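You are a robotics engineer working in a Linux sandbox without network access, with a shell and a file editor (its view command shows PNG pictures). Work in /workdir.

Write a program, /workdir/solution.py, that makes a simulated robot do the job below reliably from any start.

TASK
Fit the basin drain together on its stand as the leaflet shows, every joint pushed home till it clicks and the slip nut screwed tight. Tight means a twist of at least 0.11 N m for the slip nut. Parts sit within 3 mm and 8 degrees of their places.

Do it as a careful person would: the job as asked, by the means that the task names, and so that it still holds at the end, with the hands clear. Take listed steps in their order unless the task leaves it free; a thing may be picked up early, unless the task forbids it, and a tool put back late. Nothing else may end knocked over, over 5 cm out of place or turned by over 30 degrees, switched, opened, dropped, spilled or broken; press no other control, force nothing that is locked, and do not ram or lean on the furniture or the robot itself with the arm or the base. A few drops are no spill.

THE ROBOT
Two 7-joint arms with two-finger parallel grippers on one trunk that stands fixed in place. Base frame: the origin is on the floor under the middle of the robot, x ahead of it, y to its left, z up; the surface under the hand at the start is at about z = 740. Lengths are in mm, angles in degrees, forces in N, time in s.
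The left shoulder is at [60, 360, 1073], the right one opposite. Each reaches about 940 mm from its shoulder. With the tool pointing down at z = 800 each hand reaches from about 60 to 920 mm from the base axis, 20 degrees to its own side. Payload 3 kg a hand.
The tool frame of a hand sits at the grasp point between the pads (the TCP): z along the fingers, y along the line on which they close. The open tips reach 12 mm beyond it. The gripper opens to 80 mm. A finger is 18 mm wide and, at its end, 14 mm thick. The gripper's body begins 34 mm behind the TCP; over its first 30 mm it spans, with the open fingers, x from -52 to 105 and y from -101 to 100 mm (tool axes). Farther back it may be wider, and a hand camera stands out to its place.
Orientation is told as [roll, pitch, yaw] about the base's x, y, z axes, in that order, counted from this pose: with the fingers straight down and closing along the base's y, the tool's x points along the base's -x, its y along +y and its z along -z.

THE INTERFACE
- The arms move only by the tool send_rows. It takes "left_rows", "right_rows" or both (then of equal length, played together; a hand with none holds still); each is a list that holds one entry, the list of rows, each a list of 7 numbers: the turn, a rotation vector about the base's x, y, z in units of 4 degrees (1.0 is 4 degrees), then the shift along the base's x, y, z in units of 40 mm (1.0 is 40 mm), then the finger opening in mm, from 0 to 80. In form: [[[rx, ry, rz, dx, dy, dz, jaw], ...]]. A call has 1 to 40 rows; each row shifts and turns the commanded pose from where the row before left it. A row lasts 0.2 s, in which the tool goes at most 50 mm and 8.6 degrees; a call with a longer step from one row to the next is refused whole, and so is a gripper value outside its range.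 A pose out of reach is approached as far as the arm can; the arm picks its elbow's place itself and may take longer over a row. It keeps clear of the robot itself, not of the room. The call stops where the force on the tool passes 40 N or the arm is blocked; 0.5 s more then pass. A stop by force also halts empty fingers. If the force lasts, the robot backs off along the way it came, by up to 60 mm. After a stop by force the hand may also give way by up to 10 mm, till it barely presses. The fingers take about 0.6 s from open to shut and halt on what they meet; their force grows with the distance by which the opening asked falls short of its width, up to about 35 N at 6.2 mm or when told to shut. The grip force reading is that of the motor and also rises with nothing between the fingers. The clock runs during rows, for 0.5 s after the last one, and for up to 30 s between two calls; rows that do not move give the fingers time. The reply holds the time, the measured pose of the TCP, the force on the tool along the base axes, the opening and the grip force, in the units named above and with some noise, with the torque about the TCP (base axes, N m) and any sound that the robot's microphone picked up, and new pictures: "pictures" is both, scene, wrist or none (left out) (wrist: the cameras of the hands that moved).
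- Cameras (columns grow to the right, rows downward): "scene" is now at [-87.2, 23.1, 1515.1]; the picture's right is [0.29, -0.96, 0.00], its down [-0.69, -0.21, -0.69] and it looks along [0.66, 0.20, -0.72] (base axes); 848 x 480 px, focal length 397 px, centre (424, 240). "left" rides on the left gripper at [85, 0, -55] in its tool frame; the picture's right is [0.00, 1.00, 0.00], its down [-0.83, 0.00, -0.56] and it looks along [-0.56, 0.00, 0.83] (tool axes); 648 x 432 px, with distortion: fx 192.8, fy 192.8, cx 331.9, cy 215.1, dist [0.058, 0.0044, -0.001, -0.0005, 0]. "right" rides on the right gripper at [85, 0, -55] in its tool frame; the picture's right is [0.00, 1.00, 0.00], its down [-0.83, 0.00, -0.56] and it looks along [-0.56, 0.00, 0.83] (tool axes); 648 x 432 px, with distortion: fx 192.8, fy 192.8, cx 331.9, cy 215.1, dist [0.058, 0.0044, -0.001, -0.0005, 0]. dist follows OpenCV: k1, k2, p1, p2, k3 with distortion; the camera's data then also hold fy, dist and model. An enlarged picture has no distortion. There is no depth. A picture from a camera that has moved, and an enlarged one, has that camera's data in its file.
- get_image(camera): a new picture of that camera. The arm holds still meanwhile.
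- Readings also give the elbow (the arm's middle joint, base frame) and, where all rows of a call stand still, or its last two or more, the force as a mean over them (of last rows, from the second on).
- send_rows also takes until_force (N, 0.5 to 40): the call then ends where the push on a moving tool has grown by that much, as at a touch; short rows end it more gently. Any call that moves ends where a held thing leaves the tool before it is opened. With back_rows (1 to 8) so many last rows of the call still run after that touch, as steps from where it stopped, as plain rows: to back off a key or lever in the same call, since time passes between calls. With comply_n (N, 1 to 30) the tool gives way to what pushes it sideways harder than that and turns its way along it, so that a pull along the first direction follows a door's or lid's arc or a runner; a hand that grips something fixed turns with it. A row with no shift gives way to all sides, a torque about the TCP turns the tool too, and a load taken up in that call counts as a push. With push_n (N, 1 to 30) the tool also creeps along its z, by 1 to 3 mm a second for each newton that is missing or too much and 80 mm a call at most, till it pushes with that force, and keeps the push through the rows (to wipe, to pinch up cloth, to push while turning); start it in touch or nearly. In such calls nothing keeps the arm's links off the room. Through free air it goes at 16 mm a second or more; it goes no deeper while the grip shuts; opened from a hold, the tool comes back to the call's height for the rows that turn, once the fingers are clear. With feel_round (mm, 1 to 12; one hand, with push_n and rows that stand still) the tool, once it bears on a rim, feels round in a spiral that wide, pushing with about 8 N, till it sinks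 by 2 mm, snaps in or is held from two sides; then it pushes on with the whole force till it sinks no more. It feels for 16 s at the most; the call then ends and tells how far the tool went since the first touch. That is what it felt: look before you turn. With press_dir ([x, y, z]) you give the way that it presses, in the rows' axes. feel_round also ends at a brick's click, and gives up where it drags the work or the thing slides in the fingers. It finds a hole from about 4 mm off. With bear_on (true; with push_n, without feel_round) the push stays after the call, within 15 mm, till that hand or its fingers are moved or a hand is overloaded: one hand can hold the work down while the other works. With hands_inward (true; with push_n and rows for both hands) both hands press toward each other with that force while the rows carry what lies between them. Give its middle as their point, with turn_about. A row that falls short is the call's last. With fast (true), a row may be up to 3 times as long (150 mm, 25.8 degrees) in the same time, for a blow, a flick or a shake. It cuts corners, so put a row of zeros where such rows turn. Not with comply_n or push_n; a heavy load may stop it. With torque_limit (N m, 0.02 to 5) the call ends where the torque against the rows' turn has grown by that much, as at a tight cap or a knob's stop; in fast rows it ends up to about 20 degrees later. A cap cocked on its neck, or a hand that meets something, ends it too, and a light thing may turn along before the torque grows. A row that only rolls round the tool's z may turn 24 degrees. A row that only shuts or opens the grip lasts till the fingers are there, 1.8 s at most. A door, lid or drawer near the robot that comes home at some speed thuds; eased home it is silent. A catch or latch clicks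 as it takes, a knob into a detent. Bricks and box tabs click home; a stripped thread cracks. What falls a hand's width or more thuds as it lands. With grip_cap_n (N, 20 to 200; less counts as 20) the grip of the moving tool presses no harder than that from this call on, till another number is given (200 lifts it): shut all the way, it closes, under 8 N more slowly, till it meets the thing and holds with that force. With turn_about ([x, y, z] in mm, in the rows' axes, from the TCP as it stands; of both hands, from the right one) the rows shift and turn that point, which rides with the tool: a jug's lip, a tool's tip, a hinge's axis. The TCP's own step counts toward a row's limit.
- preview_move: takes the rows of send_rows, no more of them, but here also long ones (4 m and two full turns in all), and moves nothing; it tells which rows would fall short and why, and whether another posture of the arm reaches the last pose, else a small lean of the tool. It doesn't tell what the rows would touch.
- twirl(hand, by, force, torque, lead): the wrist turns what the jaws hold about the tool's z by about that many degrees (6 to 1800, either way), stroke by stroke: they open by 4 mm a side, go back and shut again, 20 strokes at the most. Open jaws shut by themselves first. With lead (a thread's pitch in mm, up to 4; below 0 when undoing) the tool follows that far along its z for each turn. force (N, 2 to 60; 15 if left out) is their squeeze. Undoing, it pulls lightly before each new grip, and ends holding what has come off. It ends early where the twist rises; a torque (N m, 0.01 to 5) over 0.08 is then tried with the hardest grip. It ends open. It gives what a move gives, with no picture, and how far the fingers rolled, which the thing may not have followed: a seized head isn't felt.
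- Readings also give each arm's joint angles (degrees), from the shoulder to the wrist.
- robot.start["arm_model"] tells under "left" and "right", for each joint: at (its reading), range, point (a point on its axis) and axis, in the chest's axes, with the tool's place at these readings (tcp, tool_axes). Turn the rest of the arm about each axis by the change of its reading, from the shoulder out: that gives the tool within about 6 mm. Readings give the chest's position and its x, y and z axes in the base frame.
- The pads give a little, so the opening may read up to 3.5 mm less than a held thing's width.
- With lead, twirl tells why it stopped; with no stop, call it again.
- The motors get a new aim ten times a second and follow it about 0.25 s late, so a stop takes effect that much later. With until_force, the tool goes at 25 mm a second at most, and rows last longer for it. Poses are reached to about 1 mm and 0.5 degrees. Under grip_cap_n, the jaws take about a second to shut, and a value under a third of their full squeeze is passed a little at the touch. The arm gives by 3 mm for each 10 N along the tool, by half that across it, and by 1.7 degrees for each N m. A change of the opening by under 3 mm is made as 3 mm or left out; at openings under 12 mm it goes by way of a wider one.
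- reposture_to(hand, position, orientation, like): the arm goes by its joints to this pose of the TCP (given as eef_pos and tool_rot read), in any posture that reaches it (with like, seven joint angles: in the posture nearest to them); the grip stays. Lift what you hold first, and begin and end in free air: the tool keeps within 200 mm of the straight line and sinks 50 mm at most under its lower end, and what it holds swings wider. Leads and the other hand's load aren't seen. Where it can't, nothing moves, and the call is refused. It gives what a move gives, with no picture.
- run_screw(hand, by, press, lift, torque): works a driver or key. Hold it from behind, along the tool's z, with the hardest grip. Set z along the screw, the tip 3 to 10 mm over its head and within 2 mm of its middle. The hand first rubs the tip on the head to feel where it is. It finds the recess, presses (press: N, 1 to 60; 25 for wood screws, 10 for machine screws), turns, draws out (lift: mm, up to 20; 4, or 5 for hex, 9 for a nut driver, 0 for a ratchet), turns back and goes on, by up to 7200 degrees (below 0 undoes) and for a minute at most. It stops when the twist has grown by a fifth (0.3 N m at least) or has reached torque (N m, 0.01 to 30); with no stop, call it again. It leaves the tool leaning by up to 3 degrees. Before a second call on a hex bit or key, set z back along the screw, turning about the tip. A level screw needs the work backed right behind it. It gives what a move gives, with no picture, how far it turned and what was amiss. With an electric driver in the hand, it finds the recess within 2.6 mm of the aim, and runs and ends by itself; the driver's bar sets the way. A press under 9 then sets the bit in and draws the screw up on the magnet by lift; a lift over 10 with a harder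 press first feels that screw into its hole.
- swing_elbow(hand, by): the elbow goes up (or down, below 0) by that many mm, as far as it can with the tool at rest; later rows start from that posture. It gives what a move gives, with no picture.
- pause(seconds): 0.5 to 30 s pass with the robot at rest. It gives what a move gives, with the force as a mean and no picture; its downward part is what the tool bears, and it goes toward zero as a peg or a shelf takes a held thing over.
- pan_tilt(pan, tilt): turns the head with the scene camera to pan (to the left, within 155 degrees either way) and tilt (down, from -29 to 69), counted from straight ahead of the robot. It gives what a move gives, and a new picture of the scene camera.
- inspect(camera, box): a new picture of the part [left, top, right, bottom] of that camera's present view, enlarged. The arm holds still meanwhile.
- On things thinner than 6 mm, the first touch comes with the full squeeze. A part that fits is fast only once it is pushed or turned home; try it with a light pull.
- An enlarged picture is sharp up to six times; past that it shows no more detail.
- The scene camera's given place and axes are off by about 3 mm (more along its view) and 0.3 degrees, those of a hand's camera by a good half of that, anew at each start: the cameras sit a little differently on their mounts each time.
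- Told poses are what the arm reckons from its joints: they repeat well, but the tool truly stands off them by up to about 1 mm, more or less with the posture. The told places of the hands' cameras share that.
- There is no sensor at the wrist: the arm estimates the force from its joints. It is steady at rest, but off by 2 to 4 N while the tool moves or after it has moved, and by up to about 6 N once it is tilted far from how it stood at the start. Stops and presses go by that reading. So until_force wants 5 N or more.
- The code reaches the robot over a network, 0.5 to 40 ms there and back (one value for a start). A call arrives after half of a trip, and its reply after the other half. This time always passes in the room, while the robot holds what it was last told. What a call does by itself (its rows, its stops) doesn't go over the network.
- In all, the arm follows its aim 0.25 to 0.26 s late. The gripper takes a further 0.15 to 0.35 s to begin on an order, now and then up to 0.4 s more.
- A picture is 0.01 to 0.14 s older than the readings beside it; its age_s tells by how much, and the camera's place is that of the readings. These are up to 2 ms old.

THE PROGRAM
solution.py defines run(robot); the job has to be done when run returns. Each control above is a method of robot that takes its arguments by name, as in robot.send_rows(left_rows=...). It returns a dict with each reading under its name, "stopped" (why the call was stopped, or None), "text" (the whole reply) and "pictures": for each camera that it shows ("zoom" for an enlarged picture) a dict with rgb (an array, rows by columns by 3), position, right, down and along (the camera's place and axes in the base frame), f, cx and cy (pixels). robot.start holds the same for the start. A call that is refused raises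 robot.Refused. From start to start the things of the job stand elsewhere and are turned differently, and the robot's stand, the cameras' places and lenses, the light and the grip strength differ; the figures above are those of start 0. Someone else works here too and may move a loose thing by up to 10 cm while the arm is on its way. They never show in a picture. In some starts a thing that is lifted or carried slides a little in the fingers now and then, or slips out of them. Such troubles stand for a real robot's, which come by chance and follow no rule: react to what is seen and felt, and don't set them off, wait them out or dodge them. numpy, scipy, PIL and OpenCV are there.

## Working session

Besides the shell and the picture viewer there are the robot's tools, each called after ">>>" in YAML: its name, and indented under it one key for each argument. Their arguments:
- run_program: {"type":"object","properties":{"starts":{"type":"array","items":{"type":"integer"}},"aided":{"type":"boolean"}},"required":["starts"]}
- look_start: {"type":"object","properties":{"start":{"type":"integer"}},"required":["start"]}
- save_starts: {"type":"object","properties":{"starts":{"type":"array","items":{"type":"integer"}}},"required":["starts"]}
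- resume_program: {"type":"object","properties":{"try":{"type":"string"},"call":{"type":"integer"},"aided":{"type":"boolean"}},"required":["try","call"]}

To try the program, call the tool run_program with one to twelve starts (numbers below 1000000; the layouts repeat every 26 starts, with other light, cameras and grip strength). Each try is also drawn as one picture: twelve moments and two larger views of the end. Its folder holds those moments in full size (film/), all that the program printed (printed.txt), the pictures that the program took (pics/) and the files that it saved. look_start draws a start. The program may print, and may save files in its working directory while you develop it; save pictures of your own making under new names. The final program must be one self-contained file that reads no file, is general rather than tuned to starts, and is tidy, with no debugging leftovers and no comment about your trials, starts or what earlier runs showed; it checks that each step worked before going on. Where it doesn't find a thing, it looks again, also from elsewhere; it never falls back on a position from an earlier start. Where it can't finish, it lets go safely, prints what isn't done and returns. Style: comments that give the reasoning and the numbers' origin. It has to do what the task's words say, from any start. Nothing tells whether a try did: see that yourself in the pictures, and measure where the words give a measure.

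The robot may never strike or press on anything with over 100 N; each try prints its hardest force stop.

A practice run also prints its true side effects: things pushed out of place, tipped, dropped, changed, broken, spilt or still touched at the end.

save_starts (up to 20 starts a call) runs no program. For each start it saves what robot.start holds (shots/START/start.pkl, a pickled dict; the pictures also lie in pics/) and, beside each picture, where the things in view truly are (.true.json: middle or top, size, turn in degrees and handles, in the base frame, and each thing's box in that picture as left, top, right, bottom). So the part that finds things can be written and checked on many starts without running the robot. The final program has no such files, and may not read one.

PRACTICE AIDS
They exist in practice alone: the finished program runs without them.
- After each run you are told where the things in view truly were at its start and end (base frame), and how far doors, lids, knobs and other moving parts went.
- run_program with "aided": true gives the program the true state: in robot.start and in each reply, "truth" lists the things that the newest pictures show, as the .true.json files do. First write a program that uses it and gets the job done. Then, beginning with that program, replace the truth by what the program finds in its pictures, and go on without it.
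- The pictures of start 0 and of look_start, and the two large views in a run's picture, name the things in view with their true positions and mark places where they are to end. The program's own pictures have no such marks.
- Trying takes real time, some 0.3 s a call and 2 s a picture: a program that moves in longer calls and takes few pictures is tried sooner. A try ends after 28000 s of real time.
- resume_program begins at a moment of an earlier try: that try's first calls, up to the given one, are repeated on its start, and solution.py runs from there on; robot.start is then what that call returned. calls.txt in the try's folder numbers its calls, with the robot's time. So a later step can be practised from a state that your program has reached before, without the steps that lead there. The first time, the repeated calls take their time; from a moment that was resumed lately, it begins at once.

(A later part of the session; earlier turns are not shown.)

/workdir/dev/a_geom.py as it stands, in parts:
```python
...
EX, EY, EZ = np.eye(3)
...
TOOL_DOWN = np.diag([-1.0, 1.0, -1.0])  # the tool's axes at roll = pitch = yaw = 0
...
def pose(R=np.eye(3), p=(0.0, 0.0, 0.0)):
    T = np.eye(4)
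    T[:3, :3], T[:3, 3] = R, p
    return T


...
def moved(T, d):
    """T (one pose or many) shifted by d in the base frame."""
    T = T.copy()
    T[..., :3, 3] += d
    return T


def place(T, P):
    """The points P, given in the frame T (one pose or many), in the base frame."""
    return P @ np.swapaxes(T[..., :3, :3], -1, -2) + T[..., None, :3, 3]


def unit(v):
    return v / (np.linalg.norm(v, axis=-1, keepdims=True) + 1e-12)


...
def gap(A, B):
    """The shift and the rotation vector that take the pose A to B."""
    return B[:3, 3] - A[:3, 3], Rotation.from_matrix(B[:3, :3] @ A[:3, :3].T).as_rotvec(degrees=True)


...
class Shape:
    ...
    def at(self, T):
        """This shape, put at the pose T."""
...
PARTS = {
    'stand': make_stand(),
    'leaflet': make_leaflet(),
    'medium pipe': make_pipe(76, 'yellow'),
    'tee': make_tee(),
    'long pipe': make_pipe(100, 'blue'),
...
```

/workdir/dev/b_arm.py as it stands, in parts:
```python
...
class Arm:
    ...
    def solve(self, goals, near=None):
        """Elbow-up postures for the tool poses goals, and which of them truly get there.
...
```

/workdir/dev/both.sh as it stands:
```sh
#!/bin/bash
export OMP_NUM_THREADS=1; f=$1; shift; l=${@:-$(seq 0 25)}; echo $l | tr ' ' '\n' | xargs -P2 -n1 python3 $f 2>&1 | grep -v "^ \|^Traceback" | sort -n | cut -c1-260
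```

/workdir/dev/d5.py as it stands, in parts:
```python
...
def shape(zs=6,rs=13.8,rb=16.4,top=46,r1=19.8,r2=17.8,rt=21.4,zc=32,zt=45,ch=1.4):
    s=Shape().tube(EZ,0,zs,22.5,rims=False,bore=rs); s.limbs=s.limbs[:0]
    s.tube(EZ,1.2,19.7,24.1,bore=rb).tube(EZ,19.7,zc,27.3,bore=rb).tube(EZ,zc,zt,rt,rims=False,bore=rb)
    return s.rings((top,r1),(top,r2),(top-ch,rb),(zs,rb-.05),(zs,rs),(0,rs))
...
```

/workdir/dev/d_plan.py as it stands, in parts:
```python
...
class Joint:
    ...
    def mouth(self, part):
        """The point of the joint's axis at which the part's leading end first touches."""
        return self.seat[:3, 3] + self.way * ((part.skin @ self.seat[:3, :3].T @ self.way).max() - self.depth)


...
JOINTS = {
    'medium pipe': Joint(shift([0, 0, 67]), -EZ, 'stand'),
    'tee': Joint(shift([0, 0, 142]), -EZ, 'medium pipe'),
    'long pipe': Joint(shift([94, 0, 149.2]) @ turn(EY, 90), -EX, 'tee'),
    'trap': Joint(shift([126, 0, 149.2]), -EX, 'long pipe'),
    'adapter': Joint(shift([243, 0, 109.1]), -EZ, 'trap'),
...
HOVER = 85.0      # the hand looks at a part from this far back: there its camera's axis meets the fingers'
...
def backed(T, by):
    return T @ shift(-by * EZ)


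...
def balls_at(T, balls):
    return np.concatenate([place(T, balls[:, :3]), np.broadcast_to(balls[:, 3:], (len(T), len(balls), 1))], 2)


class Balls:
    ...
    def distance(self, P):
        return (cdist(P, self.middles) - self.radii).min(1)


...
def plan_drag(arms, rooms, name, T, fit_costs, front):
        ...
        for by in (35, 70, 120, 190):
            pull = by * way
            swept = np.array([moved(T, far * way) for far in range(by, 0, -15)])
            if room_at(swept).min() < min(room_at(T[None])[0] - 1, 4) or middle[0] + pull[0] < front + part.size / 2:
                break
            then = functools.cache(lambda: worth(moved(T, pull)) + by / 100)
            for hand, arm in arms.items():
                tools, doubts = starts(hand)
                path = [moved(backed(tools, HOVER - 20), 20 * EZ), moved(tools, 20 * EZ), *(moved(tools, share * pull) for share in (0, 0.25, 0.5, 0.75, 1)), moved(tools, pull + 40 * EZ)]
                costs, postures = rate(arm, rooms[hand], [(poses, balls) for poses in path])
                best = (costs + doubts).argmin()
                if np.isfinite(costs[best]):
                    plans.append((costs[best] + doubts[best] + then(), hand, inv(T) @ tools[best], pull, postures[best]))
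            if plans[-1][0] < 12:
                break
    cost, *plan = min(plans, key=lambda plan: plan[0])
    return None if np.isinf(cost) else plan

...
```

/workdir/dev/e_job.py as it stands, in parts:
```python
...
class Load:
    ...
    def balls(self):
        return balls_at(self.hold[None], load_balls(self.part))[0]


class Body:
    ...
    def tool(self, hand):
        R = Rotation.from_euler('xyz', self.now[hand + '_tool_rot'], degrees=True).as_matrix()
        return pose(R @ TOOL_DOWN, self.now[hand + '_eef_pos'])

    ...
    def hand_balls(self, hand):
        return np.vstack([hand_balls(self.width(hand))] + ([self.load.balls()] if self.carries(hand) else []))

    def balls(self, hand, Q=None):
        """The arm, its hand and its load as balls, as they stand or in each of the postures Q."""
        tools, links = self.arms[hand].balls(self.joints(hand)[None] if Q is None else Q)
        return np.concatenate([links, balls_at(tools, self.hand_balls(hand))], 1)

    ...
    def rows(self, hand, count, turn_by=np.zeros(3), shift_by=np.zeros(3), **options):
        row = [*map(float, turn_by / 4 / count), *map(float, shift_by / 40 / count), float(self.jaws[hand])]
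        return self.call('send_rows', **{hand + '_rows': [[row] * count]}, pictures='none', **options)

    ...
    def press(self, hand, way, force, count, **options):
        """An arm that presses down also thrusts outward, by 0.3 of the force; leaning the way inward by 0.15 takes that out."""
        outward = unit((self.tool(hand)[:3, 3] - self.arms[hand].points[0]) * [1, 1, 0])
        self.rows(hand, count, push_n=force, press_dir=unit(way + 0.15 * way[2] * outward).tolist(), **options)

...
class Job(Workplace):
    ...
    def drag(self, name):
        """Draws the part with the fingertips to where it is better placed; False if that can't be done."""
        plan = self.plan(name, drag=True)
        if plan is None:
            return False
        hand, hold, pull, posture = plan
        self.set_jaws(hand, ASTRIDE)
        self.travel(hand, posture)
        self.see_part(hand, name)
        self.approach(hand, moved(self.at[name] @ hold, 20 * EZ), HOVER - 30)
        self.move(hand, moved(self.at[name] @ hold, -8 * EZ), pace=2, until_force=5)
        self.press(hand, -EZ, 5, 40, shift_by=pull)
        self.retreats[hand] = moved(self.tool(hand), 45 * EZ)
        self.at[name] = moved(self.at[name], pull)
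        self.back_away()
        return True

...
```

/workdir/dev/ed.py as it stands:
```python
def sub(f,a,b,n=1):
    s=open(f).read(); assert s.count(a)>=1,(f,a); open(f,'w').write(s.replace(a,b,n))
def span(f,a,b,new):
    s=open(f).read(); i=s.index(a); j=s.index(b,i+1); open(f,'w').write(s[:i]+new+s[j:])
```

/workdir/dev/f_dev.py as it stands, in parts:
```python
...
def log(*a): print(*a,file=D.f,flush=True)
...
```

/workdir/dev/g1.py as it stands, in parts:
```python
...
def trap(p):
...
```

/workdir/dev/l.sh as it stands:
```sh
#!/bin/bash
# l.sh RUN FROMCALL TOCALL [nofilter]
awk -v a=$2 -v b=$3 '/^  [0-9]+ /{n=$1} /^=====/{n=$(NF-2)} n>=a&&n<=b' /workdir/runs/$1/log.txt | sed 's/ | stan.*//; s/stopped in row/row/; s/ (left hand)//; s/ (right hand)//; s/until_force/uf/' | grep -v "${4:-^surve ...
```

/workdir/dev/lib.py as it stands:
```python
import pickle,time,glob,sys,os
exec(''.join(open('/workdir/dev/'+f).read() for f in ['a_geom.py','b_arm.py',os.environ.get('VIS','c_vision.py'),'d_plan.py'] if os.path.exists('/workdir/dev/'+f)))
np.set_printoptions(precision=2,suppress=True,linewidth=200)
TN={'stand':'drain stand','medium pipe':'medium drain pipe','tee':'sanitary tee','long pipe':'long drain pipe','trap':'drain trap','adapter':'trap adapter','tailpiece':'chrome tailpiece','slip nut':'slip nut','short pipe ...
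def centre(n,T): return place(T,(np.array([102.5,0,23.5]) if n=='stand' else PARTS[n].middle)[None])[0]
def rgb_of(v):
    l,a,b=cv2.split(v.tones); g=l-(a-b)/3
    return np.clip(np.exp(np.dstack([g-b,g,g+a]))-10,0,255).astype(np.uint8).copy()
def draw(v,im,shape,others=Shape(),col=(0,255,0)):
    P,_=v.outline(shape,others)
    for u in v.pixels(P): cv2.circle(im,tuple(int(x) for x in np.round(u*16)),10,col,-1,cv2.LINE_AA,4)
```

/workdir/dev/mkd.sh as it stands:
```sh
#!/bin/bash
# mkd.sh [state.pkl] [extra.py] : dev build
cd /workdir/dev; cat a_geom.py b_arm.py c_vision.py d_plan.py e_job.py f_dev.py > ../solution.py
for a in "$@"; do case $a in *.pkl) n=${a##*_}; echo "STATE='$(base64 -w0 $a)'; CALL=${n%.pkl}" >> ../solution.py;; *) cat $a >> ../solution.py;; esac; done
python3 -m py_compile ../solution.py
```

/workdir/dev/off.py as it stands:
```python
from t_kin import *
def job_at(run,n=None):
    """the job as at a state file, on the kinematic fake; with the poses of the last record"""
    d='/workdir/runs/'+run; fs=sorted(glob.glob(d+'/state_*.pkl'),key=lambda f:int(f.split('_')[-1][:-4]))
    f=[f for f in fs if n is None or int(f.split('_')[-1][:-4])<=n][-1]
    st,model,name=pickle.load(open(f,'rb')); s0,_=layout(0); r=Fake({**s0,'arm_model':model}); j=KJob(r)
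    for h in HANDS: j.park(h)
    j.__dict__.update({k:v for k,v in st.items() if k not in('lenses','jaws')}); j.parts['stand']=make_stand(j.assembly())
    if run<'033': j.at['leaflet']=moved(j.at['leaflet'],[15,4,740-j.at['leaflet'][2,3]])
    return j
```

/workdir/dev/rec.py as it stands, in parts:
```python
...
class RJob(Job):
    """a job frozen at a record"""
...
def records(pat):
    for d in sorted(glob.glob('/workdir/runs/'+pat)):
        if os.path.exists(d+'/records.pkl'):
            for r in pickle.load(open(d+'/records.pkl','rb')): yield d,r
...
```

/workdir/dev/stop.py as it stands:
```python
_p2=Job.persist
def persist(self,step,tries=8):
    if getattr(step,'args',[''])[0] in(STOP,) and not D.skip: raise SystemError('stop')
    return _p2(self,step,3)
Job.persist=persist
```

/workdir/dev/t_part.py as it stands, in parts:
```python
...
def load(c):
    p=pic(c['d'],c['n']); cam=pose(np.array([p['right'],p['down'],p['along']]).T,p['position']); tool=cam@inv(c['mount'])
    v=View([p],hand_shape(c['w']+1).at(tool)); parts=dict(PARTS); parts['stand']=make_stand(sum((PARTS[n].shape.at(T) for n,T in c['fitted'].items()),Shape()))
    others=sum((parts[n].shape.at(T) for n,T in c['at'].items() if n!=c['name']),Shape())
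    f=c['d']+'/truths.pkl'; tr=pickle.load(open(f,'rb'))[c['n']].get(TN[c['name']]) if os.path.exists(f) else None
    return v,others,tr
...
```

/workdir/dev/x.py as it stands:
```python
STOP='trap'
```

```bash
cd /workdir/dev; cat > e1.py <<'E'
from ed import *
sub('e_job.py','''        self.press(hand, -EZ, 5, 40, shift_by=pull)
''','''        self.rows(hand, 2, shift_by=-2 * EZ)  # some 10 N; held at that height, the arm can't sink if the tips slide off
        self.rows(hand, 40, shift_by=pull)
''')
E
python3 e1.py; ./mkd.sh state_110.pkl stop.py x.py
```

```text
(no output)
```

>>> resume_program:
  try: "032_start133"
  call: 110
  aided: true

```text
start 133: the program ran to its end; ended at 480 s after 100 calls; force stops 0; side effects: none; picture: runs/034_start133/film.png
truly, at the start (base frame, mm): drain stand middle [725.0, 187.0, 763.0], turned -90.0 degrees; chrome tailpiece middle [873.0, 174.0, 795.0], turned -13.0 degrees; medium drain pipe middle [709.0, 478.0, 764.0], turned 172.0 degrees; sanitary tee middle [597.0, 419.0, 768.0], turned -179.0 degrees; long drain pipe middle [604.0, 213.0, 764.0], turned 122.0 degrees; drain trap middle [677.0, -102.0, 769.0], turned 161.0 degrees; trap adapter middle [616.0, 308.0, 763.0], turned -93.0 degrees; slip nut middle [843.0, 404.0, 748.0], turned -107.0 degrees; short drain pipe middle [608.0, 55.0, 769.0], turned -89.0 degrees; test cap middle [724.0, 575.0, 750.0], turned 33.0 degrees
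truly, at the end (base frame, mm): drain stand middle [726.0, 190.0, 763.0], turned -90.0 degrees; chrome tailpiece middle [873.0, 174.0, 795.0], turned -13.0 degrees; medium drain pipe middle [725.0, 292.0, 807.0], turned 90.0 degrees; sanitary tee middle [726.0, 275.0, 882.0], turned -90.0 degrees; long drain pipe middle [726.0, 198.0, 889.0], turned -180.0 degrees; drain trap middle [647.0, -121.0, 768.0], turned 151.0 degrees; trap adapter middle [616.0, 308.0, 763.0], turned -93.0 degrees; slip nut middle [843.0, 404.0, 748.0], turned -107.0 degrees; short drain pipe middle [608.0, 55.0, 769.0], turned -89.0 degrees; test cap middle [724.0, 575.0, 750.0], turned 33.0 degrees; leaflet middle [1024.0, 176.0, 873.0], turned -87.0 degrees
call last):
  File "solution.py", line 2090, in run
    try: _run(spy)
         ~~~~^^^^^
  File "solution.py", line 1969, in run
    trouble = job.persist(step)
  File "solution.py", line 2096, in persist
    if getattr(step,'args',[''])[0] in(STOP,) and not D.skip: raise SystemError('stop')
                                                              ^^^^^^^^^^^^^^^^^^^^^^^^^
SystemError: stop

161 the part slipped out of the fingers
```

```bash
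cd /workdir/dev; W=190 ./l.sh 034_start133 110 260 '^survey\|repo\|^settle\|^hold\|None' | head -42
```

```text
===== long pipe call 110 cpu 1
search long pipe v112 m0.70 [914. 77.4 764.1] err[-1. -4.6 1.1] 0.4s
search leaflet v112 m0.83 [957. 166.8 793.9] err 2.0s
drag ('left', array([ -95. , -164.5, 0. ]), array([ 33., 60., -17., 69., -64., 23., -126.])) 5.9s
 113 send l t235 [ 450.1 480.2 1170.1] [ 0.2 -0.1 0. ] F [ 0.4 -0.2 -1.6] w22.0 
search long pipe v116 m0.81 [916. 80.1 763.4] err[ 1. -1.9 0.4] 0.4s
 117 send l t242 [863.2 65.7 862. ] [-44.4 35.2 135.9] F [ 1.2 -0.4 -0.8] w22.0 
 118 send l t245 {'uf': 14} [905.9 77.6 829.7] [-44.1 35. 136.2] F [1.1 0.2 1. ] w22.0 long [915, 82, 763] y-177.0 t90
 119 send l t248 {'uf': 5} [906.4 77. 809. ] [-44.1 35. 136.1] F [-0.1 1.4 2.8] w22.0 ['row 14: FORCE'] long [916, 82, 763] y-176.0 t90
 120 send l t249 [905.9 76.8 808.4] [-44.1 35.1 136.1] F [-0.1 1.9 5.1] w21.7 
 121 send l t257 [809.9 -87.3 806.4] [-44.1 34.9 136.2] F [1.2 1.4 1.9] w22.0 
 122 send l t259 [809.8 -87.1 851.5] [-44.2 34.9 136.1] F [ 1.4 1.8 -0.7] w22.0 
search long pipe v126 m0.71 [910.8 74.4 764.1] err[ 1.8 -0.6 0.1] 0.4s
drag ('left', array([ -95. , -164.5, 0. ]), array([ 33., 59., -17., 70., -64., 23., -126.])) 7.2s
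search long pipe v129 m0.80 [909.6 73.8 763.6] err[ 0.6 -1.2 -0.4] 0.4s
 130 send l t296 [855.9 61.2 863. ] [-44.6 35.1 134.3] F [0.7 0.5 0.5] w22.0 
 131 send l t299 {'uf': 14} [899.7 70.7 830. ] [-44.1 34.7 134.7] F [0.7 0.8 2.2] w22.0 long [909, 75, 764] y-176.0 t90
 132 send l t302 {'uf': 5} [899.8 70.4 807.2] [-44.1 34.9 134.6] F [1.3 2.2 2.8] w22.0 ['row 14: FORCE'] long [912, 75, 763] y-175.0 t90
 133 send l t303 [899.8 70.6 806.9] [-44.1 35. 134.7] F [0.5 2.1 4.6] w21.7 
 134 send l t312 [803.1 -93.2 805.1] [-44. 34.7 134.7] F [1.6 1.9 2.2] w22.0 
 135 send l t314 [803. -93. 849.5] [-44.2 34.9 134.6] F [1.6 0.6 0.1] w22.0 
search long pipe v139 m0.70 [907.1 69.7 764.1] err[-0.9 -2.3 1.1] 0.4s
search trap v139 m0.84 [ 645.6 -122.8 768.3] err[-1.4 -1.8 0.3] 3.3s
drag ('left', array([ -95. , -164.5, 0. ]), array([ 42., 64., -35., 71., -39., 13., -138.])) 7.8s
search long pipe v142 m0.81 [908.8 70.4 763.6] err[ 0.8 -1.6 0.6] 0.3s
 143 send l t355 [873.4 88.4 863.9] [-44.2 34.9 135.8] F [1.1 0.3 1.3] w22.0 
 144 send l t358 {'uf': 14} [917.4 100.1 831. ] [-44.2 34.9 135.4] F [1.4 0.1 1.4] w22.0 long [908, 72, 763] y-173.0 t90
 145 send l t361 {'uf': 5} [917.6 99.7 809.5] [-44.2 35. 135.4] F [0.6 2.2 2. ] w22.0 ['row 14: FORCE'] long [908, 72, 763] y-173.0 t90
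 146 send l t362 [917.9 99.7 809.1] [-44.2 35. 135.4] F [0.8 2.3 4.2] w21.7 
 147 send l t370 [821.7 -63.9 809.2] [-44.3 34.9 135.4] F [1.1 4.1 5.4] w21.7 
 148 send l t372 [821.7 -64.2 851.6] [-44.2 34.8 135.4] F [ 1.7 1.3 -1.6] w22.0 
 153 send r t381 [ 449.8 -329.9 1149.9] [-0.1 0.1 -0.1] F [ 1.9 -1.5 -0.9] w67.9 
search long pipe v156 m0.80 [813.4 -89.5 763.6] err[ 0.4 1.5 -0.4] 0.3s
 157 send r t386 [ 822.2 -162.8 828.4] [ 0. 29.9 -83.1] F [-0.4 -2.4 -0.3] w67.9 
 158 send r t390 {'uf': 14} [ 817.4 -126.6 765.4] [ 0. 30. -83.] F [ 0.6 -0.7 1.1] w67.9 long [813, -91, 764] y-173.0 t90
 159 send r t390 [ 817.9 -128.3 766. ] [ 0.1 30. -83.1] F [ 1.7 -3.6 -1.1] w67.9 
 160 send r t392 [ 817.9 -128.4 766. ] [ 0. 30. -83.1] F [ 1.2 -3.2 -1. ] w46.5 
 161 send r t393 [ 817.8 -128.2 805.7] [ 0.1 29.9 -83.1] F [ 0.7 -1.7 -0.5] w19.9 ['row 4: the held thing left the tool'] long [815, -90, 764] y-174.0 t90
TROUBLE 161 the part slipped out of the fingers
search long pipe v165 m0.80 [815. -91.5 764.1] err[ 0. -1.5 0.1] 0.5s
 166 send r t402 [ 450.2 -330.1 1150. ] [ 0. 0.1 -0.1] F [ 1.8 -1.3 -0.5] w68.2 
search long pipe v169 m0.81 [814.8 -88.7 763.7] err[-0.2 1.3 -0.3] 0.3s
```

```bash
cd /workdir/dev; grep -n "^ *13[34] \|^ *12[01] " ../runs/034_start133/calls.txt | cut -c1-300; tail -c 600 ../runs/034_start133/calls.txt | cut -c1-200; cat > o2.py <<'E'
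from off import *
j=job_at('032_start133',77); arm=j.arms['left']; trap=PARTS['trap'].shape.at(j.at['trap']); print(place(j.at['trap'],PARTS['trap'].middle[None]))
R=Rotation.from_euler('xyz',[-44,34.7,134.7],degrees=True).as_matrix()@TOOL_DOWN
q=np.array([33,59,-17,70,-64,23,-126.])
for p in ([856,61,863],[900,70,807],[850,-12,806],[803.1,-93.2,805.1]):
    Q,ok=arm.solve(pose(R,p)[None],q); q=Q[0]; T,B=arm.balls(Q); B=np.vstack([B[0],balls_at(T,hand_balls(22))[0]]); d=trap.distance(B[:,:3])-B[:,3]
    print(q.round(),ok,d.argmin(),d.min().round(),B[d.argmin()].round(), 'lowest link',(B[:14,2]-B[:14,3]).min().round())
print(B[:14].round())
E
python3 o2.py; ls ../runs/034_start133/film | head -20
```

```text
120:120 248.7 s send_rows
121:121 257.3 s send_rows
133:133 303.4 s send_rows
134:134 312.0 s send_rows
ws
184 433.5 s reposture_to
185 433.5 s inspect
186 434.0 s inspect
187 441.6 s send_rows
188 441.6 s inspect
189 443.4 s send_rows
190 444.1 s send_rows
191 444.8 s send_rows
192 447.4 s send_rows
193 448.4 s send_rows
194 449.1 s send_rows
195 451.9 s send_rows
196 452.8 s send_rows
197 453.5 s send_rows
198 454.3 s send_rows
199 456.8 s send_rows
200 457.8 s send_rows
201 464.4 s send_rows
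202 466.5 s send_rows
203 468.6 s send_rows
204 470.7 s send_rows
205 471.8 s send_rows
206 473.0 s send_rows
207 474.9 s reposture_to
208 476.7 s reposture_to
209 478.8 s send_rows
210 479.9 s send_rows
[[ 675.76 -106.34  768.39]]
[  32.   61.  -16.   68.  -64.   22. -127.] [ True] 107 52.0 [788. -17. 852.  25.] lowest link 873.0
[  25.   80.  -11.   41.  -56.   26. -139.] [ True] 108 44.0 [808. -14. 813.  25.] lowest link 802.0
[  34.   75.  -12.   49.  -59.   30. -131.] [ True] 107 -1.0 [782. -90. 795.  25.] lowest link 812.0
[  40.   77.  -11.   45.  -57.   38. -129.] [ True] 114 2.0 [736. -84. 811.  15.] lowest link 813.0
[[ 177.  260. 1108.   80.]
 [ 295.  160. 1143.   80.]
 [ 346.  195. 1073.   85.]
 [ 291.  126. 1056.   85.]
 [ 345.  123. 1133.   72.]
 [ 401.   89. 1094.   72.]
 [ 457.   55. 1054.   72.]
 [ 486.   19.  978.   62.]
 [ 540.   23. 1050.   62.]
 [ 527.  -17.  918.   62.]
 [ 611.  -11. 1031.   62.]
 [ 580.  -51.  875.   62.]
 [ 670.  -45.  995.   62.]
 [ 625.  -48.  935.   66.]]
00_205s.png
01_235s.png
02_248s.png
03_262s.png
04_292s.png
05_312s.png
06_370s.png
07_390s.png
08_411s.png
09_433s.png
10_457s.png
11_480s.png
```

```bash
cd /workdir/dev; cat > e1.py <<'E'
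from ed import *
sub('d_plan.py','''                path = [moved(backed(tools, HOVER - 20), 20 * EZ), moved(tools, 20 * EZ), *(moved(tools, share * pull) for share in (0, 0.25, 0.5, 0.75, 1)), moved(tools, pull + 40 * EZ)]
''','''                path = [moved(backed(tools, back), 20 * EZ) for back in (HOVER - 20, 0)]
                path += [moved(tools, far * way) for far in np.linspace(0, by, 2 + by // 20)] + [moved(tools, pull + 40 * EZ)]
''')
E
python3 e1.py; timeout 575 ./both.sh t_kin.py 1 7 10 11 14 16 20 23 24 25 | cut -c1-200
```

```text
1 med:l> med:l tee:l> tee:l lon:r d36 d36 tra:l> tra:r d36 d36 ada:l tai:l sli:l str:l60 sho:l cap:l slid0 254 calls 74s 110MB
7 med:l tee:l> tee:l lon:r tra:r d36 d36 ada:l tai:l sli:l str:r60 sho:l cap:l slid0 226 calls 41s 121MB
10 med:l tee:l> tee:l lon:r tra:NONE tra:NONE tra:NONE tra:NONE drag:('right', [-12.0, -69.0, 0.0]) tra:r d106 d106 ada:l tai:l sli:l str:l60 sho:l cap:l slid0 237 calls 140s 130MB
11 med:l tee:l> tee:l lon:r d36 d36 tra:r> tra:r d36 d36 ada:r tai:l sli:l str:l60 sho:l cap:l slid0 238 calls 83s 116MB
14 med:l tee:l> tee:l lon:r d36 d36 tra:r> tra:r d36 d36 ada:l tai:l sli:l str:l60 sho:l cap:l slid0 244 calls 52s 117MB
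16 med:l tee:l> tee:l lon:r d36 d36 tra:r d71 d71 ada:r tai:l sli:l str:r60 sho:l cap:l slid0 227 calls 47s 130MB
20 med:l tee:l lon:r tra:r d36 d36 ada:l tai:l sli:l str:l60 sho:l cap:l slid0 210 calls 47s 121MB
23 med:l tee:l lon:r tra:r d36 d36 ada:l tai:l sli:l str:r60 sho:l cap:l slid0 214 calls 55s 128MB
24 med:l tee:l> tee:l> tee:l lon:r tra:r d106 d106 ada:r tai:l sli:l str:r60 sho:l cap:l slid0 243 calls 46s 134MB
25 med:l tee:l> tee:l lon:r tra:r d106 d106 ada:l tai:l sli:l str:r60 sho:l cap:l slid0 226 calls 33s 132MB
```

```bash
cd /workdir/dev; for p in 120:99 130:68 131:80 132:135 132:197 136:247; do r=032_start${p%:*}; c=${p#*:}; echo "== $p"; W=175 ./l.sh $r $((c-4)) $c '^survey\|repo\|^plan' | tail -5; done; grep -h "^settle tailpiece" ../runs/032*/log.txt | cut -c1-110; grep -h "^fingers" ../runs/032*/log.txt | tr '\n' ' ' | sed 's/fingers//g' | tr -s ' '
```

```text
== 120:99
 96 send r t178 {'uf': 14} [631.3 53.8 765.2] [-0.1 15. 52.7] F [ 0.7 -0.8 2.1] w68.0 long [608, 24, 764] y52.0 t90
 97 send r t178 [631.2 53.9 766.8] [ 0.4 15.3 52.3] F [ 1.2 -0.9 0.7] w68.0 
 98 send r t179 [631.1 54. 767.1] [-0.1 15. 52.7] F [ 1.2 -1.1 0.3] w68.0 
 99 send r t181 [631. 54. 766.9] [-0.1 15. 52.7] F [ 1.4 -1.1 0.2] w0.0 
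TROUBLE 99 the fingers did not close on the part
== 130:68
search tee v065 m0.60 [617. 141.3 794.8] err[ 1. -2.7 -0.2] 2.1s
 66 send l t129 [608.3 157.6 914. ] [ 0.4 -0.2 -120.6] F [-0.9 -1.6 2. ] w76.4 
 67 send l t132 {'uf': 14} [608. 155.9 843.6] [ 0.1 -0.1 -120.9] F [-3.3 -1.4 3.2] w76.4 tee [607, 210, 789] y-64.0 t54
 68 send l t134 [607.9 155.9 843.6] [ 0.1 -0.1 -120.9] F [-3.3 -1.4 3. ] w0.0 
TROUBLE 68 the fingers did not close on the part
== 131:80
 76 send l t145 [ 450.4 480. 1170.2] [0.1 0.1 0.1] F [-0.1 0.1 -1.5] w76.2 
search tee v078 m0.79 [638.5 96.1 794.4] err[ 1.5 0.1 -0.6] 1.2s
 79 send l t151 [620.6 94.9 912.9] [ 0. 0. -15.5] F [-1.3 1.2 -1.2] w76.2 
 80 send l t154 {'uf': 14} [621.3 96.1 862.3] [ -0.4 -0.3 -15.3] F [-0.1 -1. 1.5] w76.2 ['row 4: FORCE'] tee [655, 70, 795] y1.0 t0
TROUBLE 80 the hand met something on its way
== 132:135
search trap v132 m0.71 [ 743. -158.9 767.8] err[ 2. 13.1 -1.2] 1.3s
 133 send r t253 [780. -85.2 840.7] [-7.2 7.3 91. ] F [0. 0.6 0. ] w76.6 
 134 send r t256 {'uf': 14} [790.5 -93.2 771.3] [-7.7 7.9 91. ] F [1.2 0.7 0.7] w76.6 trap [734, -230, 768] y-179.0 t90
 135 send r t258 [790.6 -93.3 771.6] [-7.7 7.8 91.4] F [0.5 1.4 0.8] w0.0 
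TROUBLE 135 the fingers did not close on the part
== 132:197
 194 send r t365 [575.3 259.2 836.9] [ 0.5 -44.8 44.7] F [-1.2 2.8 -1.8] w62.4 
 195 send r t369 {'uf': 14} [610.1 293.7 787.7] [ -0.2 -44.7 45.1] F [-1.6 3.2 -2. ] w62.4 adap [612, 296, 763] y156.0 t0
 196 send r t369 [611.1 294.3 786.6] [ -0.2 -44.7 45.1] F [-1.4 3.2 -1.3] w62.4 
 197 send r t371 [611.6 295.3 787.3] [ 0.3 -45.1 44.7] F [-0.9 2.6 0.6] w46.2 
TROUBLE 197 the fingers did not close on the part
== 136:247
search adapter v244 m0.76 [599.4 173.2 762.4] err[ 0.4 0.2 -0.6] 0.8s
 245 send l t435 [599.4 173.1 856.4] [0. 0.4 0. ] F [ 1. -0.1 -0.1] w63.2 
 246 send l t439 {'uf': 14} [599.7 173. 786.1] [ 0. -0.1 0. ] F [-0.1 0.4 0.3] w63.2 adap [612, 259, 763] y-102.0 t0
 247 send l t440 [599.7 173. 786.1] [ 0. -0.1 0. ] F [0. 0.4 0.2] w0.0 
TROUBLE 247 the fingers did not close on the part
settle tailpiece v336 e0.72 moved [-0.5  0.3 -0.4] [-0.1  0.6  0. ] [836.3  40.1 910.3] err[-0.7  0.1  0.3] ya
settle tailpiece v353 e0.68 moved [-0.5  0.1 -0.5] [ 0.2  1.2 -0. ] [836.4  39.9 909.6] err[-0.6 -0.1 -0.4] ya
settle tailpiece v243 e0.86 moved [-0.1  0.1 -0.5] [-0.5 -1.1 -0. ] [726.4  48.8 908.8] err[-0.6 -2.2 -1.2] ya
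settle tailpiece v260 e0.82 moved [-1.  -0.4 -0.4] [-0.2  0.5  0. ] [725.6  50.7 908.7] err[-1.4 -0.3 -1.3] ya
settle tailpiece v291 e0.84 moved [ 1.8 -1.  -0.4] [-0.5  1.8  0. ] [767.  141.  909.2] err[-0.  -1.  -0.8] ya
settle tailpiece v308 e0.83 moved [ 0.4 -0.4 -0.1] [-0.4  1.6  0. ] [766.2 141.1 910.2] err[-0.8 -0.9  0.2] ya
settle tailpiece v260 e0.80 moved [0.6 0.9 0.2] [ 0.7 -0.2  0. ] [765.1  47.7 909.7] err[ 0.1 -0.3 -0.3] yaw-8
settle tailpiece v277 e0.72 moved [ 1.  -0.5 -1. ] [-0.5 -1.1 -0. ] [764.9  46.4 908.1] err[-0.1 -1.6 -1.9] ya
settle tailpiece v369 e0.87 moved [ 0.4 -0.1 -0.9] [-0.3 -0.4 -0. ] [752.7  35.6 909.2] err[-0.3 -0.4 -1.8] ya
settle tailpiece v388 e0.82 moved [ 0.9 -0.3 -0.9] [-0.4 -1.  -0. ] [752.9  35.6 908.2] err[-0.1 -0.4 -2.8] ya
settle tailpiece v249 e0.85 moved [-0.4 -0.9 -1.4] [-0.6  0.3  0. ] [748.5  42.1 909.6] err[-1.5 -0.9 -0.4] ya
settle tailpiece v267 e0.80 moved [-0.6  0.8 -0. ] [1.1 0.4 0. ] [748.   44.1 908.5] err[-2.   1.1 -1.5] yaw-8
settle tailpiece v305 e0.88 moved [ 1.  -0.1 -1.8] [-0.3  0.5  0. ] [739.1  39.3 907.6] err[ 0.1  1.3 -2.4] ya
settle tailpiece v323 e0.84 moved [ 0.6  0.9 -0.2] [ 1.4  1.  -0. ] [738.6  39.6 907.9] err[-0.4  1.6 -2.1] ya
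 left [-1.1 1.3 3. ] right [-0.6 2.4 2.3] left [0.7 2.6 0.7] right [0.6 1.1 1.2] left [ 1.9 -0.5 0.8] right [2. 1.5 0. ] left [ 2.7 0.9 -1.6] right [1.3 0.9 0.6] left [ 0.1 -0.6 1.1] right [0.8 0.2 2.8] left [0.1 0.3 1. ] right [-0.4 -0.5 -2.7] left [ 1.6 -1.7 0.4] right [ 2.6 1. -1.6] left [-0.8 1.6 2.5] right [-3.2 0.6 3.2] 
```

```bash
cd /workdir/dev; cat > s3.py <<'E'
import glob,re,sys,collections
g=collections.defaultdict(list)
for d in sorted(glob.glob('../runs/'+sys.argv[1]+'*')):
    n=0
    for l in open(d+'/log.txt'):
        if "'until_force': 6" in l: n+=1
        if l.startswith('dip'): g[l[4:].split(' off')[0]].append(n); n=0
        if l.startswith('====='): n=0
for k,v in g.items(): print('%-12s'%k,v)
E
python3 s3.py 031; python3 s3.py 032
```

```text
medium pipe  [1, 1, 7, 2, 1, 1, 1, 1, 1, 2, 5, 2]
tee          [1, 1, 1, 1, 2, 1, 1, 1, 1, 2, 1, 1]
long pipe    [7, 2, 1, 1, 1, 1, 2, 1, 1, 1, 7, 1]
trap         [2, 2, 2, 1, 1, 15, 1, 7, 1, 7, 4, 32, 7]
adapter      [1, 4, 1, 1, 6, 7, 1, 1, 2, 1, 1, 1]
tailpiece    [1, 1, 1, 1, 61, 1, 1, 1, 1, 1, 1, 1]
slip nut     [1, 1, 1, 1, 1, 1, 1, 1, 1, 1, 1, 1]
short pipe   [1, 1, 1, 1, 10, 1, 18, 1, 1, 1, 1, 1]
cap          [1, 1, 1, 1, 1, 1, 1, 1, 1, 3, 1, 1]
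medium pipe  [1, 2, 1, 2, 1, 1, 2, 2]
tee          [1, 1, 1, 1, 1, 1, 1, 1]
long pipe    [1, 1, 1, 1, 1, 1, 1]
trap         [14, 1, 9, 2, 28, 2, 8]
adapter      [8, 2, 1, 2, 2, 1, 1]
tailpiece    [1, 1, 1, 1, 1, 1, 1]
slip nut     [1, 1, 1, 1, 1, 1, 1]
short pipe   [20, 3, 1, 2, 11, 1, 1]
cap          [1, 1, 1, 1, 1, 1, 1]
```

```bash
cd /workdir/dev; cat > s1.py <<'E'
from rec import *
import collections
g=collections.defaultdict(list); prev=None
for d,r in records(sys.argv[1]):
    if r['kind']=='see_stand' and r['load'] and r['hand']==r['load'][0]: prev=r
    if r['kind']=='dip':
        j=RJob(d,r); h=r['hand']; n=j.load.name; tool=j.tool(h); way=j.at['stand'][:3,:3]@JOINTS[n].way
        off=gap(r['home'],tool)[0]; off-=way*(off@way)
        m=place(j.at['stand'],JOINTS[n].mouth(PARTS[n])[None])[0]
        e2=(tool@j.mounts[h])[:3,3]; s2=m-e2; s2=unit(s2-way*(s2@way))
        if n in sys.argv[2:]: print(d[-12:],r['n'],n,h,'along/across',np.array([off@s2,off@np.cross(way,s2)]).round(1),'base',off.round(1),'sight',s2.round(1),'toolz',tool[:3,2].round(1),'tooly',tool[:3,1].round(1))
E
python3 s1.py '03[12]*' trap | sed 's/  */ /g'; python3 s1.py '032*' 'short pipe'| sed 's/  */ /g'
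```

```text
031_start105 214 trap right along/across [-0.7 0. ] base [-0.6 -0.1 0.3] sight [ 0.9 0.1 -0.5] toolz [ 0.9 0. -0.4] tooly [-0.4 -0.1 -0.9]
031_start116 172 trap right along/across [-0.2 -0.1] base [-0.1 0. 0.2] sight [ 0.9 -0. -0.5] toolz [ 0.9 -0.2 -0.4] tooly [-0.4 -0. -0.9]
031_start116 243 trap right along/across [-0.7 0.2] base [-0.8 0. 0.1] sight [ 0.9 -0. -0.4] toolz [ 0.9 -0. -0.4] tooly [ 0.4 -0. 0.9]
031_start117 155 trap right along/across [-0.1 -0. ] base [-0.1 0. 0. ] sight [ 1. -0. 0.1] toolz [1. 0.1 0.1] tooly [ 0.1 0. -1. ]
031_start119 175 trap right along/across [0.4 0.6] base [ 0.4 -0. -0.6] sight [ 1. -0.1 -0.1] toolz [ 1. -0. -0.1] tooly [-0.1 -0. -1. ]
031_start120 228 trap right along/across [-1.1 -0.5] base [-0.8 -0.1 0.8] sight [ 0.9 0.1 -0.3] toolz [ 0.9 0. -0.3] tooly [-0.3 -0. -0.9]
031_start121 162 trap right along/across [0.7 0.3] base [ 0.4 0.2 -0.6] sight [ 0.8 0.3 -0.5] toolz [ 0.9 0. -0.4] tooly [-0.4 -0.2 -0.9]
031_start122 159 trap right along/across [-1. -0.9] base [-0.8 -0. 1.1] sight [ 1. 0. -0.2] toolz [ 1. 0. -0.1] tooly [-0.1 0. -1. ]
031_start124 138 trap right along/across [-0.4 0.3] base [-0.4 0.1 -0.3] sight [ 1. -0.3 -0. ] toolz [ 1. -0. 0.] tooly [ 0. -0. -1.]
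031_start125 184 trap right along/across [-0.7 -0.8] base [-0.8 -0.2 0.7] sight [1. 0.2 0.1] toolz [1. 0. 0.1] tooly [ 0.1 0. -1. ]
031_start127 156 trap right along/across [-0.8 -0.5] base [-0.9 -0.1 0.3] sight [1. 0.2 0.2] toolz [1. 0. 0.1] tooly [ 0.1 0. -1. ]
031_start128 381 trap right along/across [0.2 0.1] base [ 0.1 0. -0.2] sight [ 0.9 0. -0.4] toolz [ 0.9 0. -0.4] tooly [-0.4 0. -0.9]
031_start129 190 trap right along/across [-0.7 -1. ] base [-0.7 -0. 1. ] sight [1. 0. 0.] toolz [ 1. 0. -0.] tooly [-0. 0. -1.]
032_start120 246 trap right along/across [ 0.1 -2.2] base [-0.2 -0. 2.2] sight [1. 0.1 0.2] toolz [ 1. -0. 0.2] tooly [ 0.2 0. -1. ]
032_start130 174 trap right along/across [0.8 0.3] base [ 0.9 0. -0.2] sight [1. 0. 0.1] toolz [1. 0. 0.1] tooly [ 0.1 0. -1. ]
032_start131 227 trap right along/across [ 0.3 -1.6] base [0.8 0.1 1.3] sight [ 0.9 0.1 -0.4] toolz [ 0.9 0.1 -0.4] tooly [-0.4 -0. -0.9]
032_start132 175 trap right along/across [-0.6 -0.5] base [-0.6 -0. 0.5] sight [ 1. 0.1 -0. ] toolz [ 1. -0.1 -0. ] tooly [-0. -0. -1.]
032_start134 304 trap right along/across [-0.6 -1.9] base [-0.1 -0. 2. ] sight [ 1. 0. -0.3] toolz [ 0.9 -0.2 -0.3] tooly [-0.3 -0. -1. ]
032_start135 185 trap right along/across [-0.4 -0.2] base [-0.4 -0. 0.2] sight [1. 0.1 0. ] toolz [1. 0.1 0. ] tooly [ 0. 0. -1.]
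032_start136 227 trap right along/across [-0.9 -1.1] base [-0.4 0. 1.3] sight [ 0.9 -0.1 -0.4] toolz [ 0.9 -0.2 -0.4] tooly [-0.4 0. -0.9]
032_start120 584 short pipe left along/across [-3.4 0.9] base [-1.2 3.3 -0. ] sight [ 0.1 -1. 0. ] toolz [ 0.1 -0.9 -0.5] tooly [1. 0.1 0. ]
032_start130 406 short pipe left along/across [1.9 0.3] base [-0.7 -1.8 -0. ] sight [-0.2 -1. -0. ] toolz [-0.2 -0.9 -0.3] tooly [ 1. -0.2 0. ]
032_start131 454 short pipe left along/across [-0.1 -0.1] base [ 0.1 0.1 -0. ] sight [ 0. -1. 0.] toolz [ 0. -1. -0.3] tooly [ 1. 0. -0.]
032_start132 425 short pipe left along/across [-2.2 -0.2] base [ 0.6 2.2 -0. ] sight [-0.2 -1. 0. ] toolz [-0.2 -0.8 -0.5] tooly [ 1. -0.2 0. ]
032_start134 565 short pipe left along/across [1.2 0.4] base [-0.7 -1. 0. ] sight [-0.2 -1. 0. ] toolz [-0.2 -0.9 -0.3] tooly [ 1. -0.2 -0. ]
032_start135 421 short pipe right along/across [-0.6 -0.5] base [-0.8 -0.2 -0. ] sight [0.6 0.8 0. ] toolz [ 0.6 0.7 -0.5] tooly [-0.8 0.6 -0. ]
032_start136 476 short pipe left along/across [0.2 0.2] base [-0.2 -0.2 0. ] sight [-0.1 -1. 0. ] toolz [-0.1 -1. -0.3] tooly [ 1. -0.1 0. ]
```

```bash
cd /workdir/dev; W=175 ./l.sh 032_start134 180 310 '^survey\|repo\|^plan\|send . t[0-9]* \[' | sed 's/trap \[/\[/; s/w5[0-9.]* //; s/{.uf.: 6}//' | head -64
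```

```text
 180 send l t327 [ 450.1 480. 1170. ] [-0.1 0. 0. ] F [-0.1 0.6 3. ] w77.0 
settle stand v183 e0.69 moved [ 3.1 2.2 -0.4] [ 0. -0.1 0.1] [743.9 172.2 763.1] err[-0.1 -1.8 0.1] yaw-87.4
settle stand v183 e0.69 moved [ 0.1 -0.8 -0.4] [ 0. -0.1 0.1] [743.9 172.2 763.1] err[-0.1 -1.8 0.1] yaw-87.4
 184 send l t332 [751. 288.4 998.1] [ 0. -15.1 -132.4] F [2.8 0. 2.3] w77.0 
 185 send l t335 {'uf': 14} [739.9 275.7 930.6] [ 0. -15.1 -132.4] F [2.3 0.1 2.9] w77.0 [732, -144, 769] y-176.0 t90
 186 send l t337 [739.6 275.4 931.1] [ 0.1 -14.4 -132.5] F [1.3 0.7 2.8] 
hold trap v189 0.78 best 0.78 n12 moved [ 0. -0.3 0.2] [ 0.2 -0.3 0.3] [770.9 36.7 954.4] err[ 0.9 -0.3 0.4]
settle stand v190 e0.69 moved [ 0.7 1.9 -1.7] [-0. 0. 0.2] [745. 174.1 761.9] err[ 1. 0.1 -1.1] yaw-87.3
settle stand v190 e0.69 moved [ 0.7 1.9 -1.7] [-0. 0. 0.2] [745. 174.1 761.9] err[ 1. 0.1 -1.1] yaw-87.3
settle long pipe v190 e0.71 moved [-0. 0.1 0.6] [0.9 0. 0.3] [744.7 182.8 888.1] err[ 0.7 0.8 -0.9] yaw95.3
 191 send r t347 {'uf': 20} [740.7 103.1 890.8] [-67.8 3.6 85.6] F [-0.8 0. 1.4] [751, 38, 838] y-85.0 t90
hold trap v192 0.74 best 0.74 n12 moved [ 0.8 0.3 -0.8] [ 0.2 -0.3 -0.1] [751.4 37.8 838.2] err[ 0.4 -0.2 0.2]
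 193 send r t349 [740.7 121.2 890.4] [-67.2 3.7 85.6] F [-1. -2.2 0.5] 
 194 send r t350 [740.8 122.8 890.3] [-67.6 3.4 85. ] F [-0.9 -1.7 -0.1] 
 195 send r t351 [740.9 122.8 890.3] [-67.2 3.5 85.6] F [-0.2 -0.9 -1.1] 
 196 send r t352  [741.1 123.4 890.3] [-67.1 3.6 85.6] F [-1.3 -1.6 -0.8] ['row 5: FORCE'] [750, 58, 838] y-133.0 t89
 197 send r t353 [740.1 122.6 891.1] [-67.6 2.9 85.5] F [-1.2 -0.7 -1.3] 
 198 send r t354 [739.8 121.9 891.9] [-67.5 3.5 85.5] F [-0.8 0. -2.7] 
 199 send r t356  [740.6 125.1 891.4] [-67.5 3.5 85.6] F [-1.7 -1.5 -3.7] ['row 7: FORCE'] [751, 60, 839] y-148.0 t90
 200 send r t356 [740.3 122.6 891. ] [-67.5 3.5 85.6] F [-1.5 1.4 -0.8] 
 201 send r t357 [741.4 122.6 890.9] [-67.4 3.5 85. ] F [-3.5 2.5 2.9] 
 202 send r t358 [740.9 122.9 890.7] [-67.5 3.6 85.4] F [-2.7 3. 4.4] 
 203 send r t359  [741.5 123.5 890.3] [-67.5 3.6 85.3] F [-2.3 1.1 -0.7] ['row 5: FORCE'] [750, 58, 838] y-145.0 t89
 204 send r t360 [739.7 122.5 890.5] [-67.6 3.6 85.4] F [-0.7 0.4 0.3] 
 205 send r t362  [739.9 126.8 891.9] [-67.5 3.6 85.4] F [-1.2 0.2 -0.2] ['row 10: FORCE'] [751, 63, 838] y167.0 t90
 206 send r t363 [740.1 124.1 892.4] [-67.4 3.2 85.5] F [-2.6 4.2 4.5] 
 207 send r t364 [740.4 123.3 892.8] [-67.3 3. 85.5] F [-2.9 6.1 5.9] 
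 208 send r t365 [742.5 122.2 891.4] [-67.2 3.9 85.6] F [-2.9 3.8 6.5] 
 209 send r t367  [743.5 123.9 890.2] [-67.5 4.2 85.4] F [-2.4 -1.4 2.3] ['row 9: FORCE'] [753, 58, 838] y-158.0 t89
 210 send r t368 {'uf': 20} [740. 109.8 896.7] [-67.9 2.9 85.7] F [-2.1 9.4 13.4] [758, 52, 838] y156.0 t95
hold trap v211 0.27 best 0.72 n16 moved [-0.6 0.2 -2.4] [ -7.2 -14.5 -2.5] [758.4 51.6 838.3] err[ 0.4 -0.4 0.3]
 212 send r t371 {'uf': 20} [742.1 105.2 890. ] [-76. 5.7 70.9] F [-2.3 9.4 16. ] [752, 40, 838] y-5.0 t90
hold trap v213 0.73 best 0.74 n12 moved [-0. -0.2 0.1] [0.1 0.1 0.2] [752.2 39.4 838.2] err[ 0.2 -0.6 0.2]
 214 send r t373 [743.9 114.4 884.5] [-76.5 7.2 71.4] F [-5.4 -7.3 11.1] 
 215 send r t374 [740.8 123.5 886.7] [-75.2 5.9 70.3] F [ 0.1 -1.5 6.4] 
 216 send r t374 [740.1 122.6 887.3] [-75.4 5.3 71.2] F [-0.7 -1.6 1.8] 
 217 send r t376  [740.3 124.6 888.2] [-75.3 5.1 71.1] F [-0.8 -1.1 0.4] ['row 5: FORCE'] [747, 56, 838] y-104.0 t88
 218 send r t376 [739.7 123.3 889.1] [-75.4 5.5 71.1] F [-0.3 0.6 -0.6] 
 219 send r t377 [741. 122.1 890.5] [-75.5 5.8 71.1] F [-0.1 1. -2. ] 
 220 send r t380  [740.1 127. 891.4] [-75.5 5.8 71.1] F [-0.9 -1.5 -1.4] ['row 9: FORCE'] [748, 59, 840] y-105.0 t89
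 221 send r t380 [741.1 123.5 888.6] [-76.1 5.8 71.1] F [-1. 2. 1.4] 
 222 send r t381 [742. 123.3 888.5] [-75.7 5.9 71.2] F [-1.1 2.5 2.8] 
 223 send r t382 [741.5 123. 888.7] [-75.8 5.7 71.3] F [-0.7 4.1 4.5] 
 224 send r t384  [742.3 124.9 887.7] [-76. 6.6 70.9] F [-2.1 0.8 1.5] ['row 9: FORCE'] [750, 56, 838] y-93.0 t88
 225 send r t385 [739. 122.7 889.1] [-76.3 5.2 71.2] F [1.2 0.2 1.7] 
 226 send r t386 [739.3 122.7 889.2] [-75.1 5.7 71. ] F [-0.9 0.9 -0.5] 
 227 send r t386 [740.1 123. 889.4] [-75.4 5.4 70.9] F [-1.2 0.7 -1.3] 
 228 send r t389  [739.3 127.3 889.8] [-75.5 5.7 70.9] F [-1.3 -1.1 -1.8] ['row 9: FORCE'] [747, 59, 839] y-100.0 t89
 229 send r t390 [741.8 122.9 889.5] [-75.6 6.1 71.5] F [-1.6 0.1 -1.4] 
 230 send r t390 [741.9 122.6 890.7] [-76. 5.8 70.9] F [-1.6 -0.5 -2.1] 
 231 send r t392  [742.4 126. 889.7] [-76. 5.8 70.9] F [-1.6 0.4 -0.7] ['row 8: FORCE'] [750, 58, 839] y-78.0 t89
 232 send r t394 {'uf': 20} [741.2 104.7 890.7] [-75.4 5.8 71. ] F [-2.4 0.9 -2.5] [749, 36, 839] y-105.0 t89
hold trap v233 0.75 best 0.75 n12 moved [1.7 0.3 0.8] [ 0.3 1.9 -0.3] [749. 36.3 839.5] err[-0. 0.3 0.5]
 234 send r t396 [739.5 124.4 889.2] [-75.7 5.5 72.5] F [-1.9 -1.9 1.3] 
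 235 send r t397 [740.6 124.1 889.6] [-75.1 5.4 73. ] F [-2. -1.5 3.5] 
 236 send r t398 [740.2 124. 889.7] [-75.4 5.2 72.9] F [-1.8 -1.4 4.7] 
 237 send r t400  [740.2 126.2 888.5] [-76. 5.6 72.9] F [-1.2 0.2 2.4] ['row 8: FORCE'] [749, 58, 838] y-88.0 t89
 238 send r t400 [742.5 123.8 890. ] [-74.8 4.9 72.9] F [-1.7 -0.9 5.5] 
 239 send r t401 [741.8 124.6 889.8] [-75.2 4.9 72.9] F [-1.7 -0.3 5.8] 
 240 send r t403  [742.5 125.9 888.9] [-75.5 5.2 72.9] F [-1.5 -0.3 4.3] ['row 7: FORCE'] [750, 58, 838] y-115.0 t89
 241 send r t404 [739.8 123.4 890.7] [-75.1 4.2 72.9] F [ 1.7 -1.6 4.3] 
 242 send r t404 [738.3 125.4 890. ] [-75. 4.8 72.8] F [ 0.9 -2.1 2.8] 
 243 send r t405 [738.5 124.9 890.4] [-74.8 4.6 72.9] F [-0.5 1.1 0.9] 
 244 send r t408  [739.1 128.8 890.2] [-74.8 4.8 72.8] F [-1.2 -0.7 -0.6] ['row 10: FORCE'] [747, 61, 838] y-169.0 t90
```

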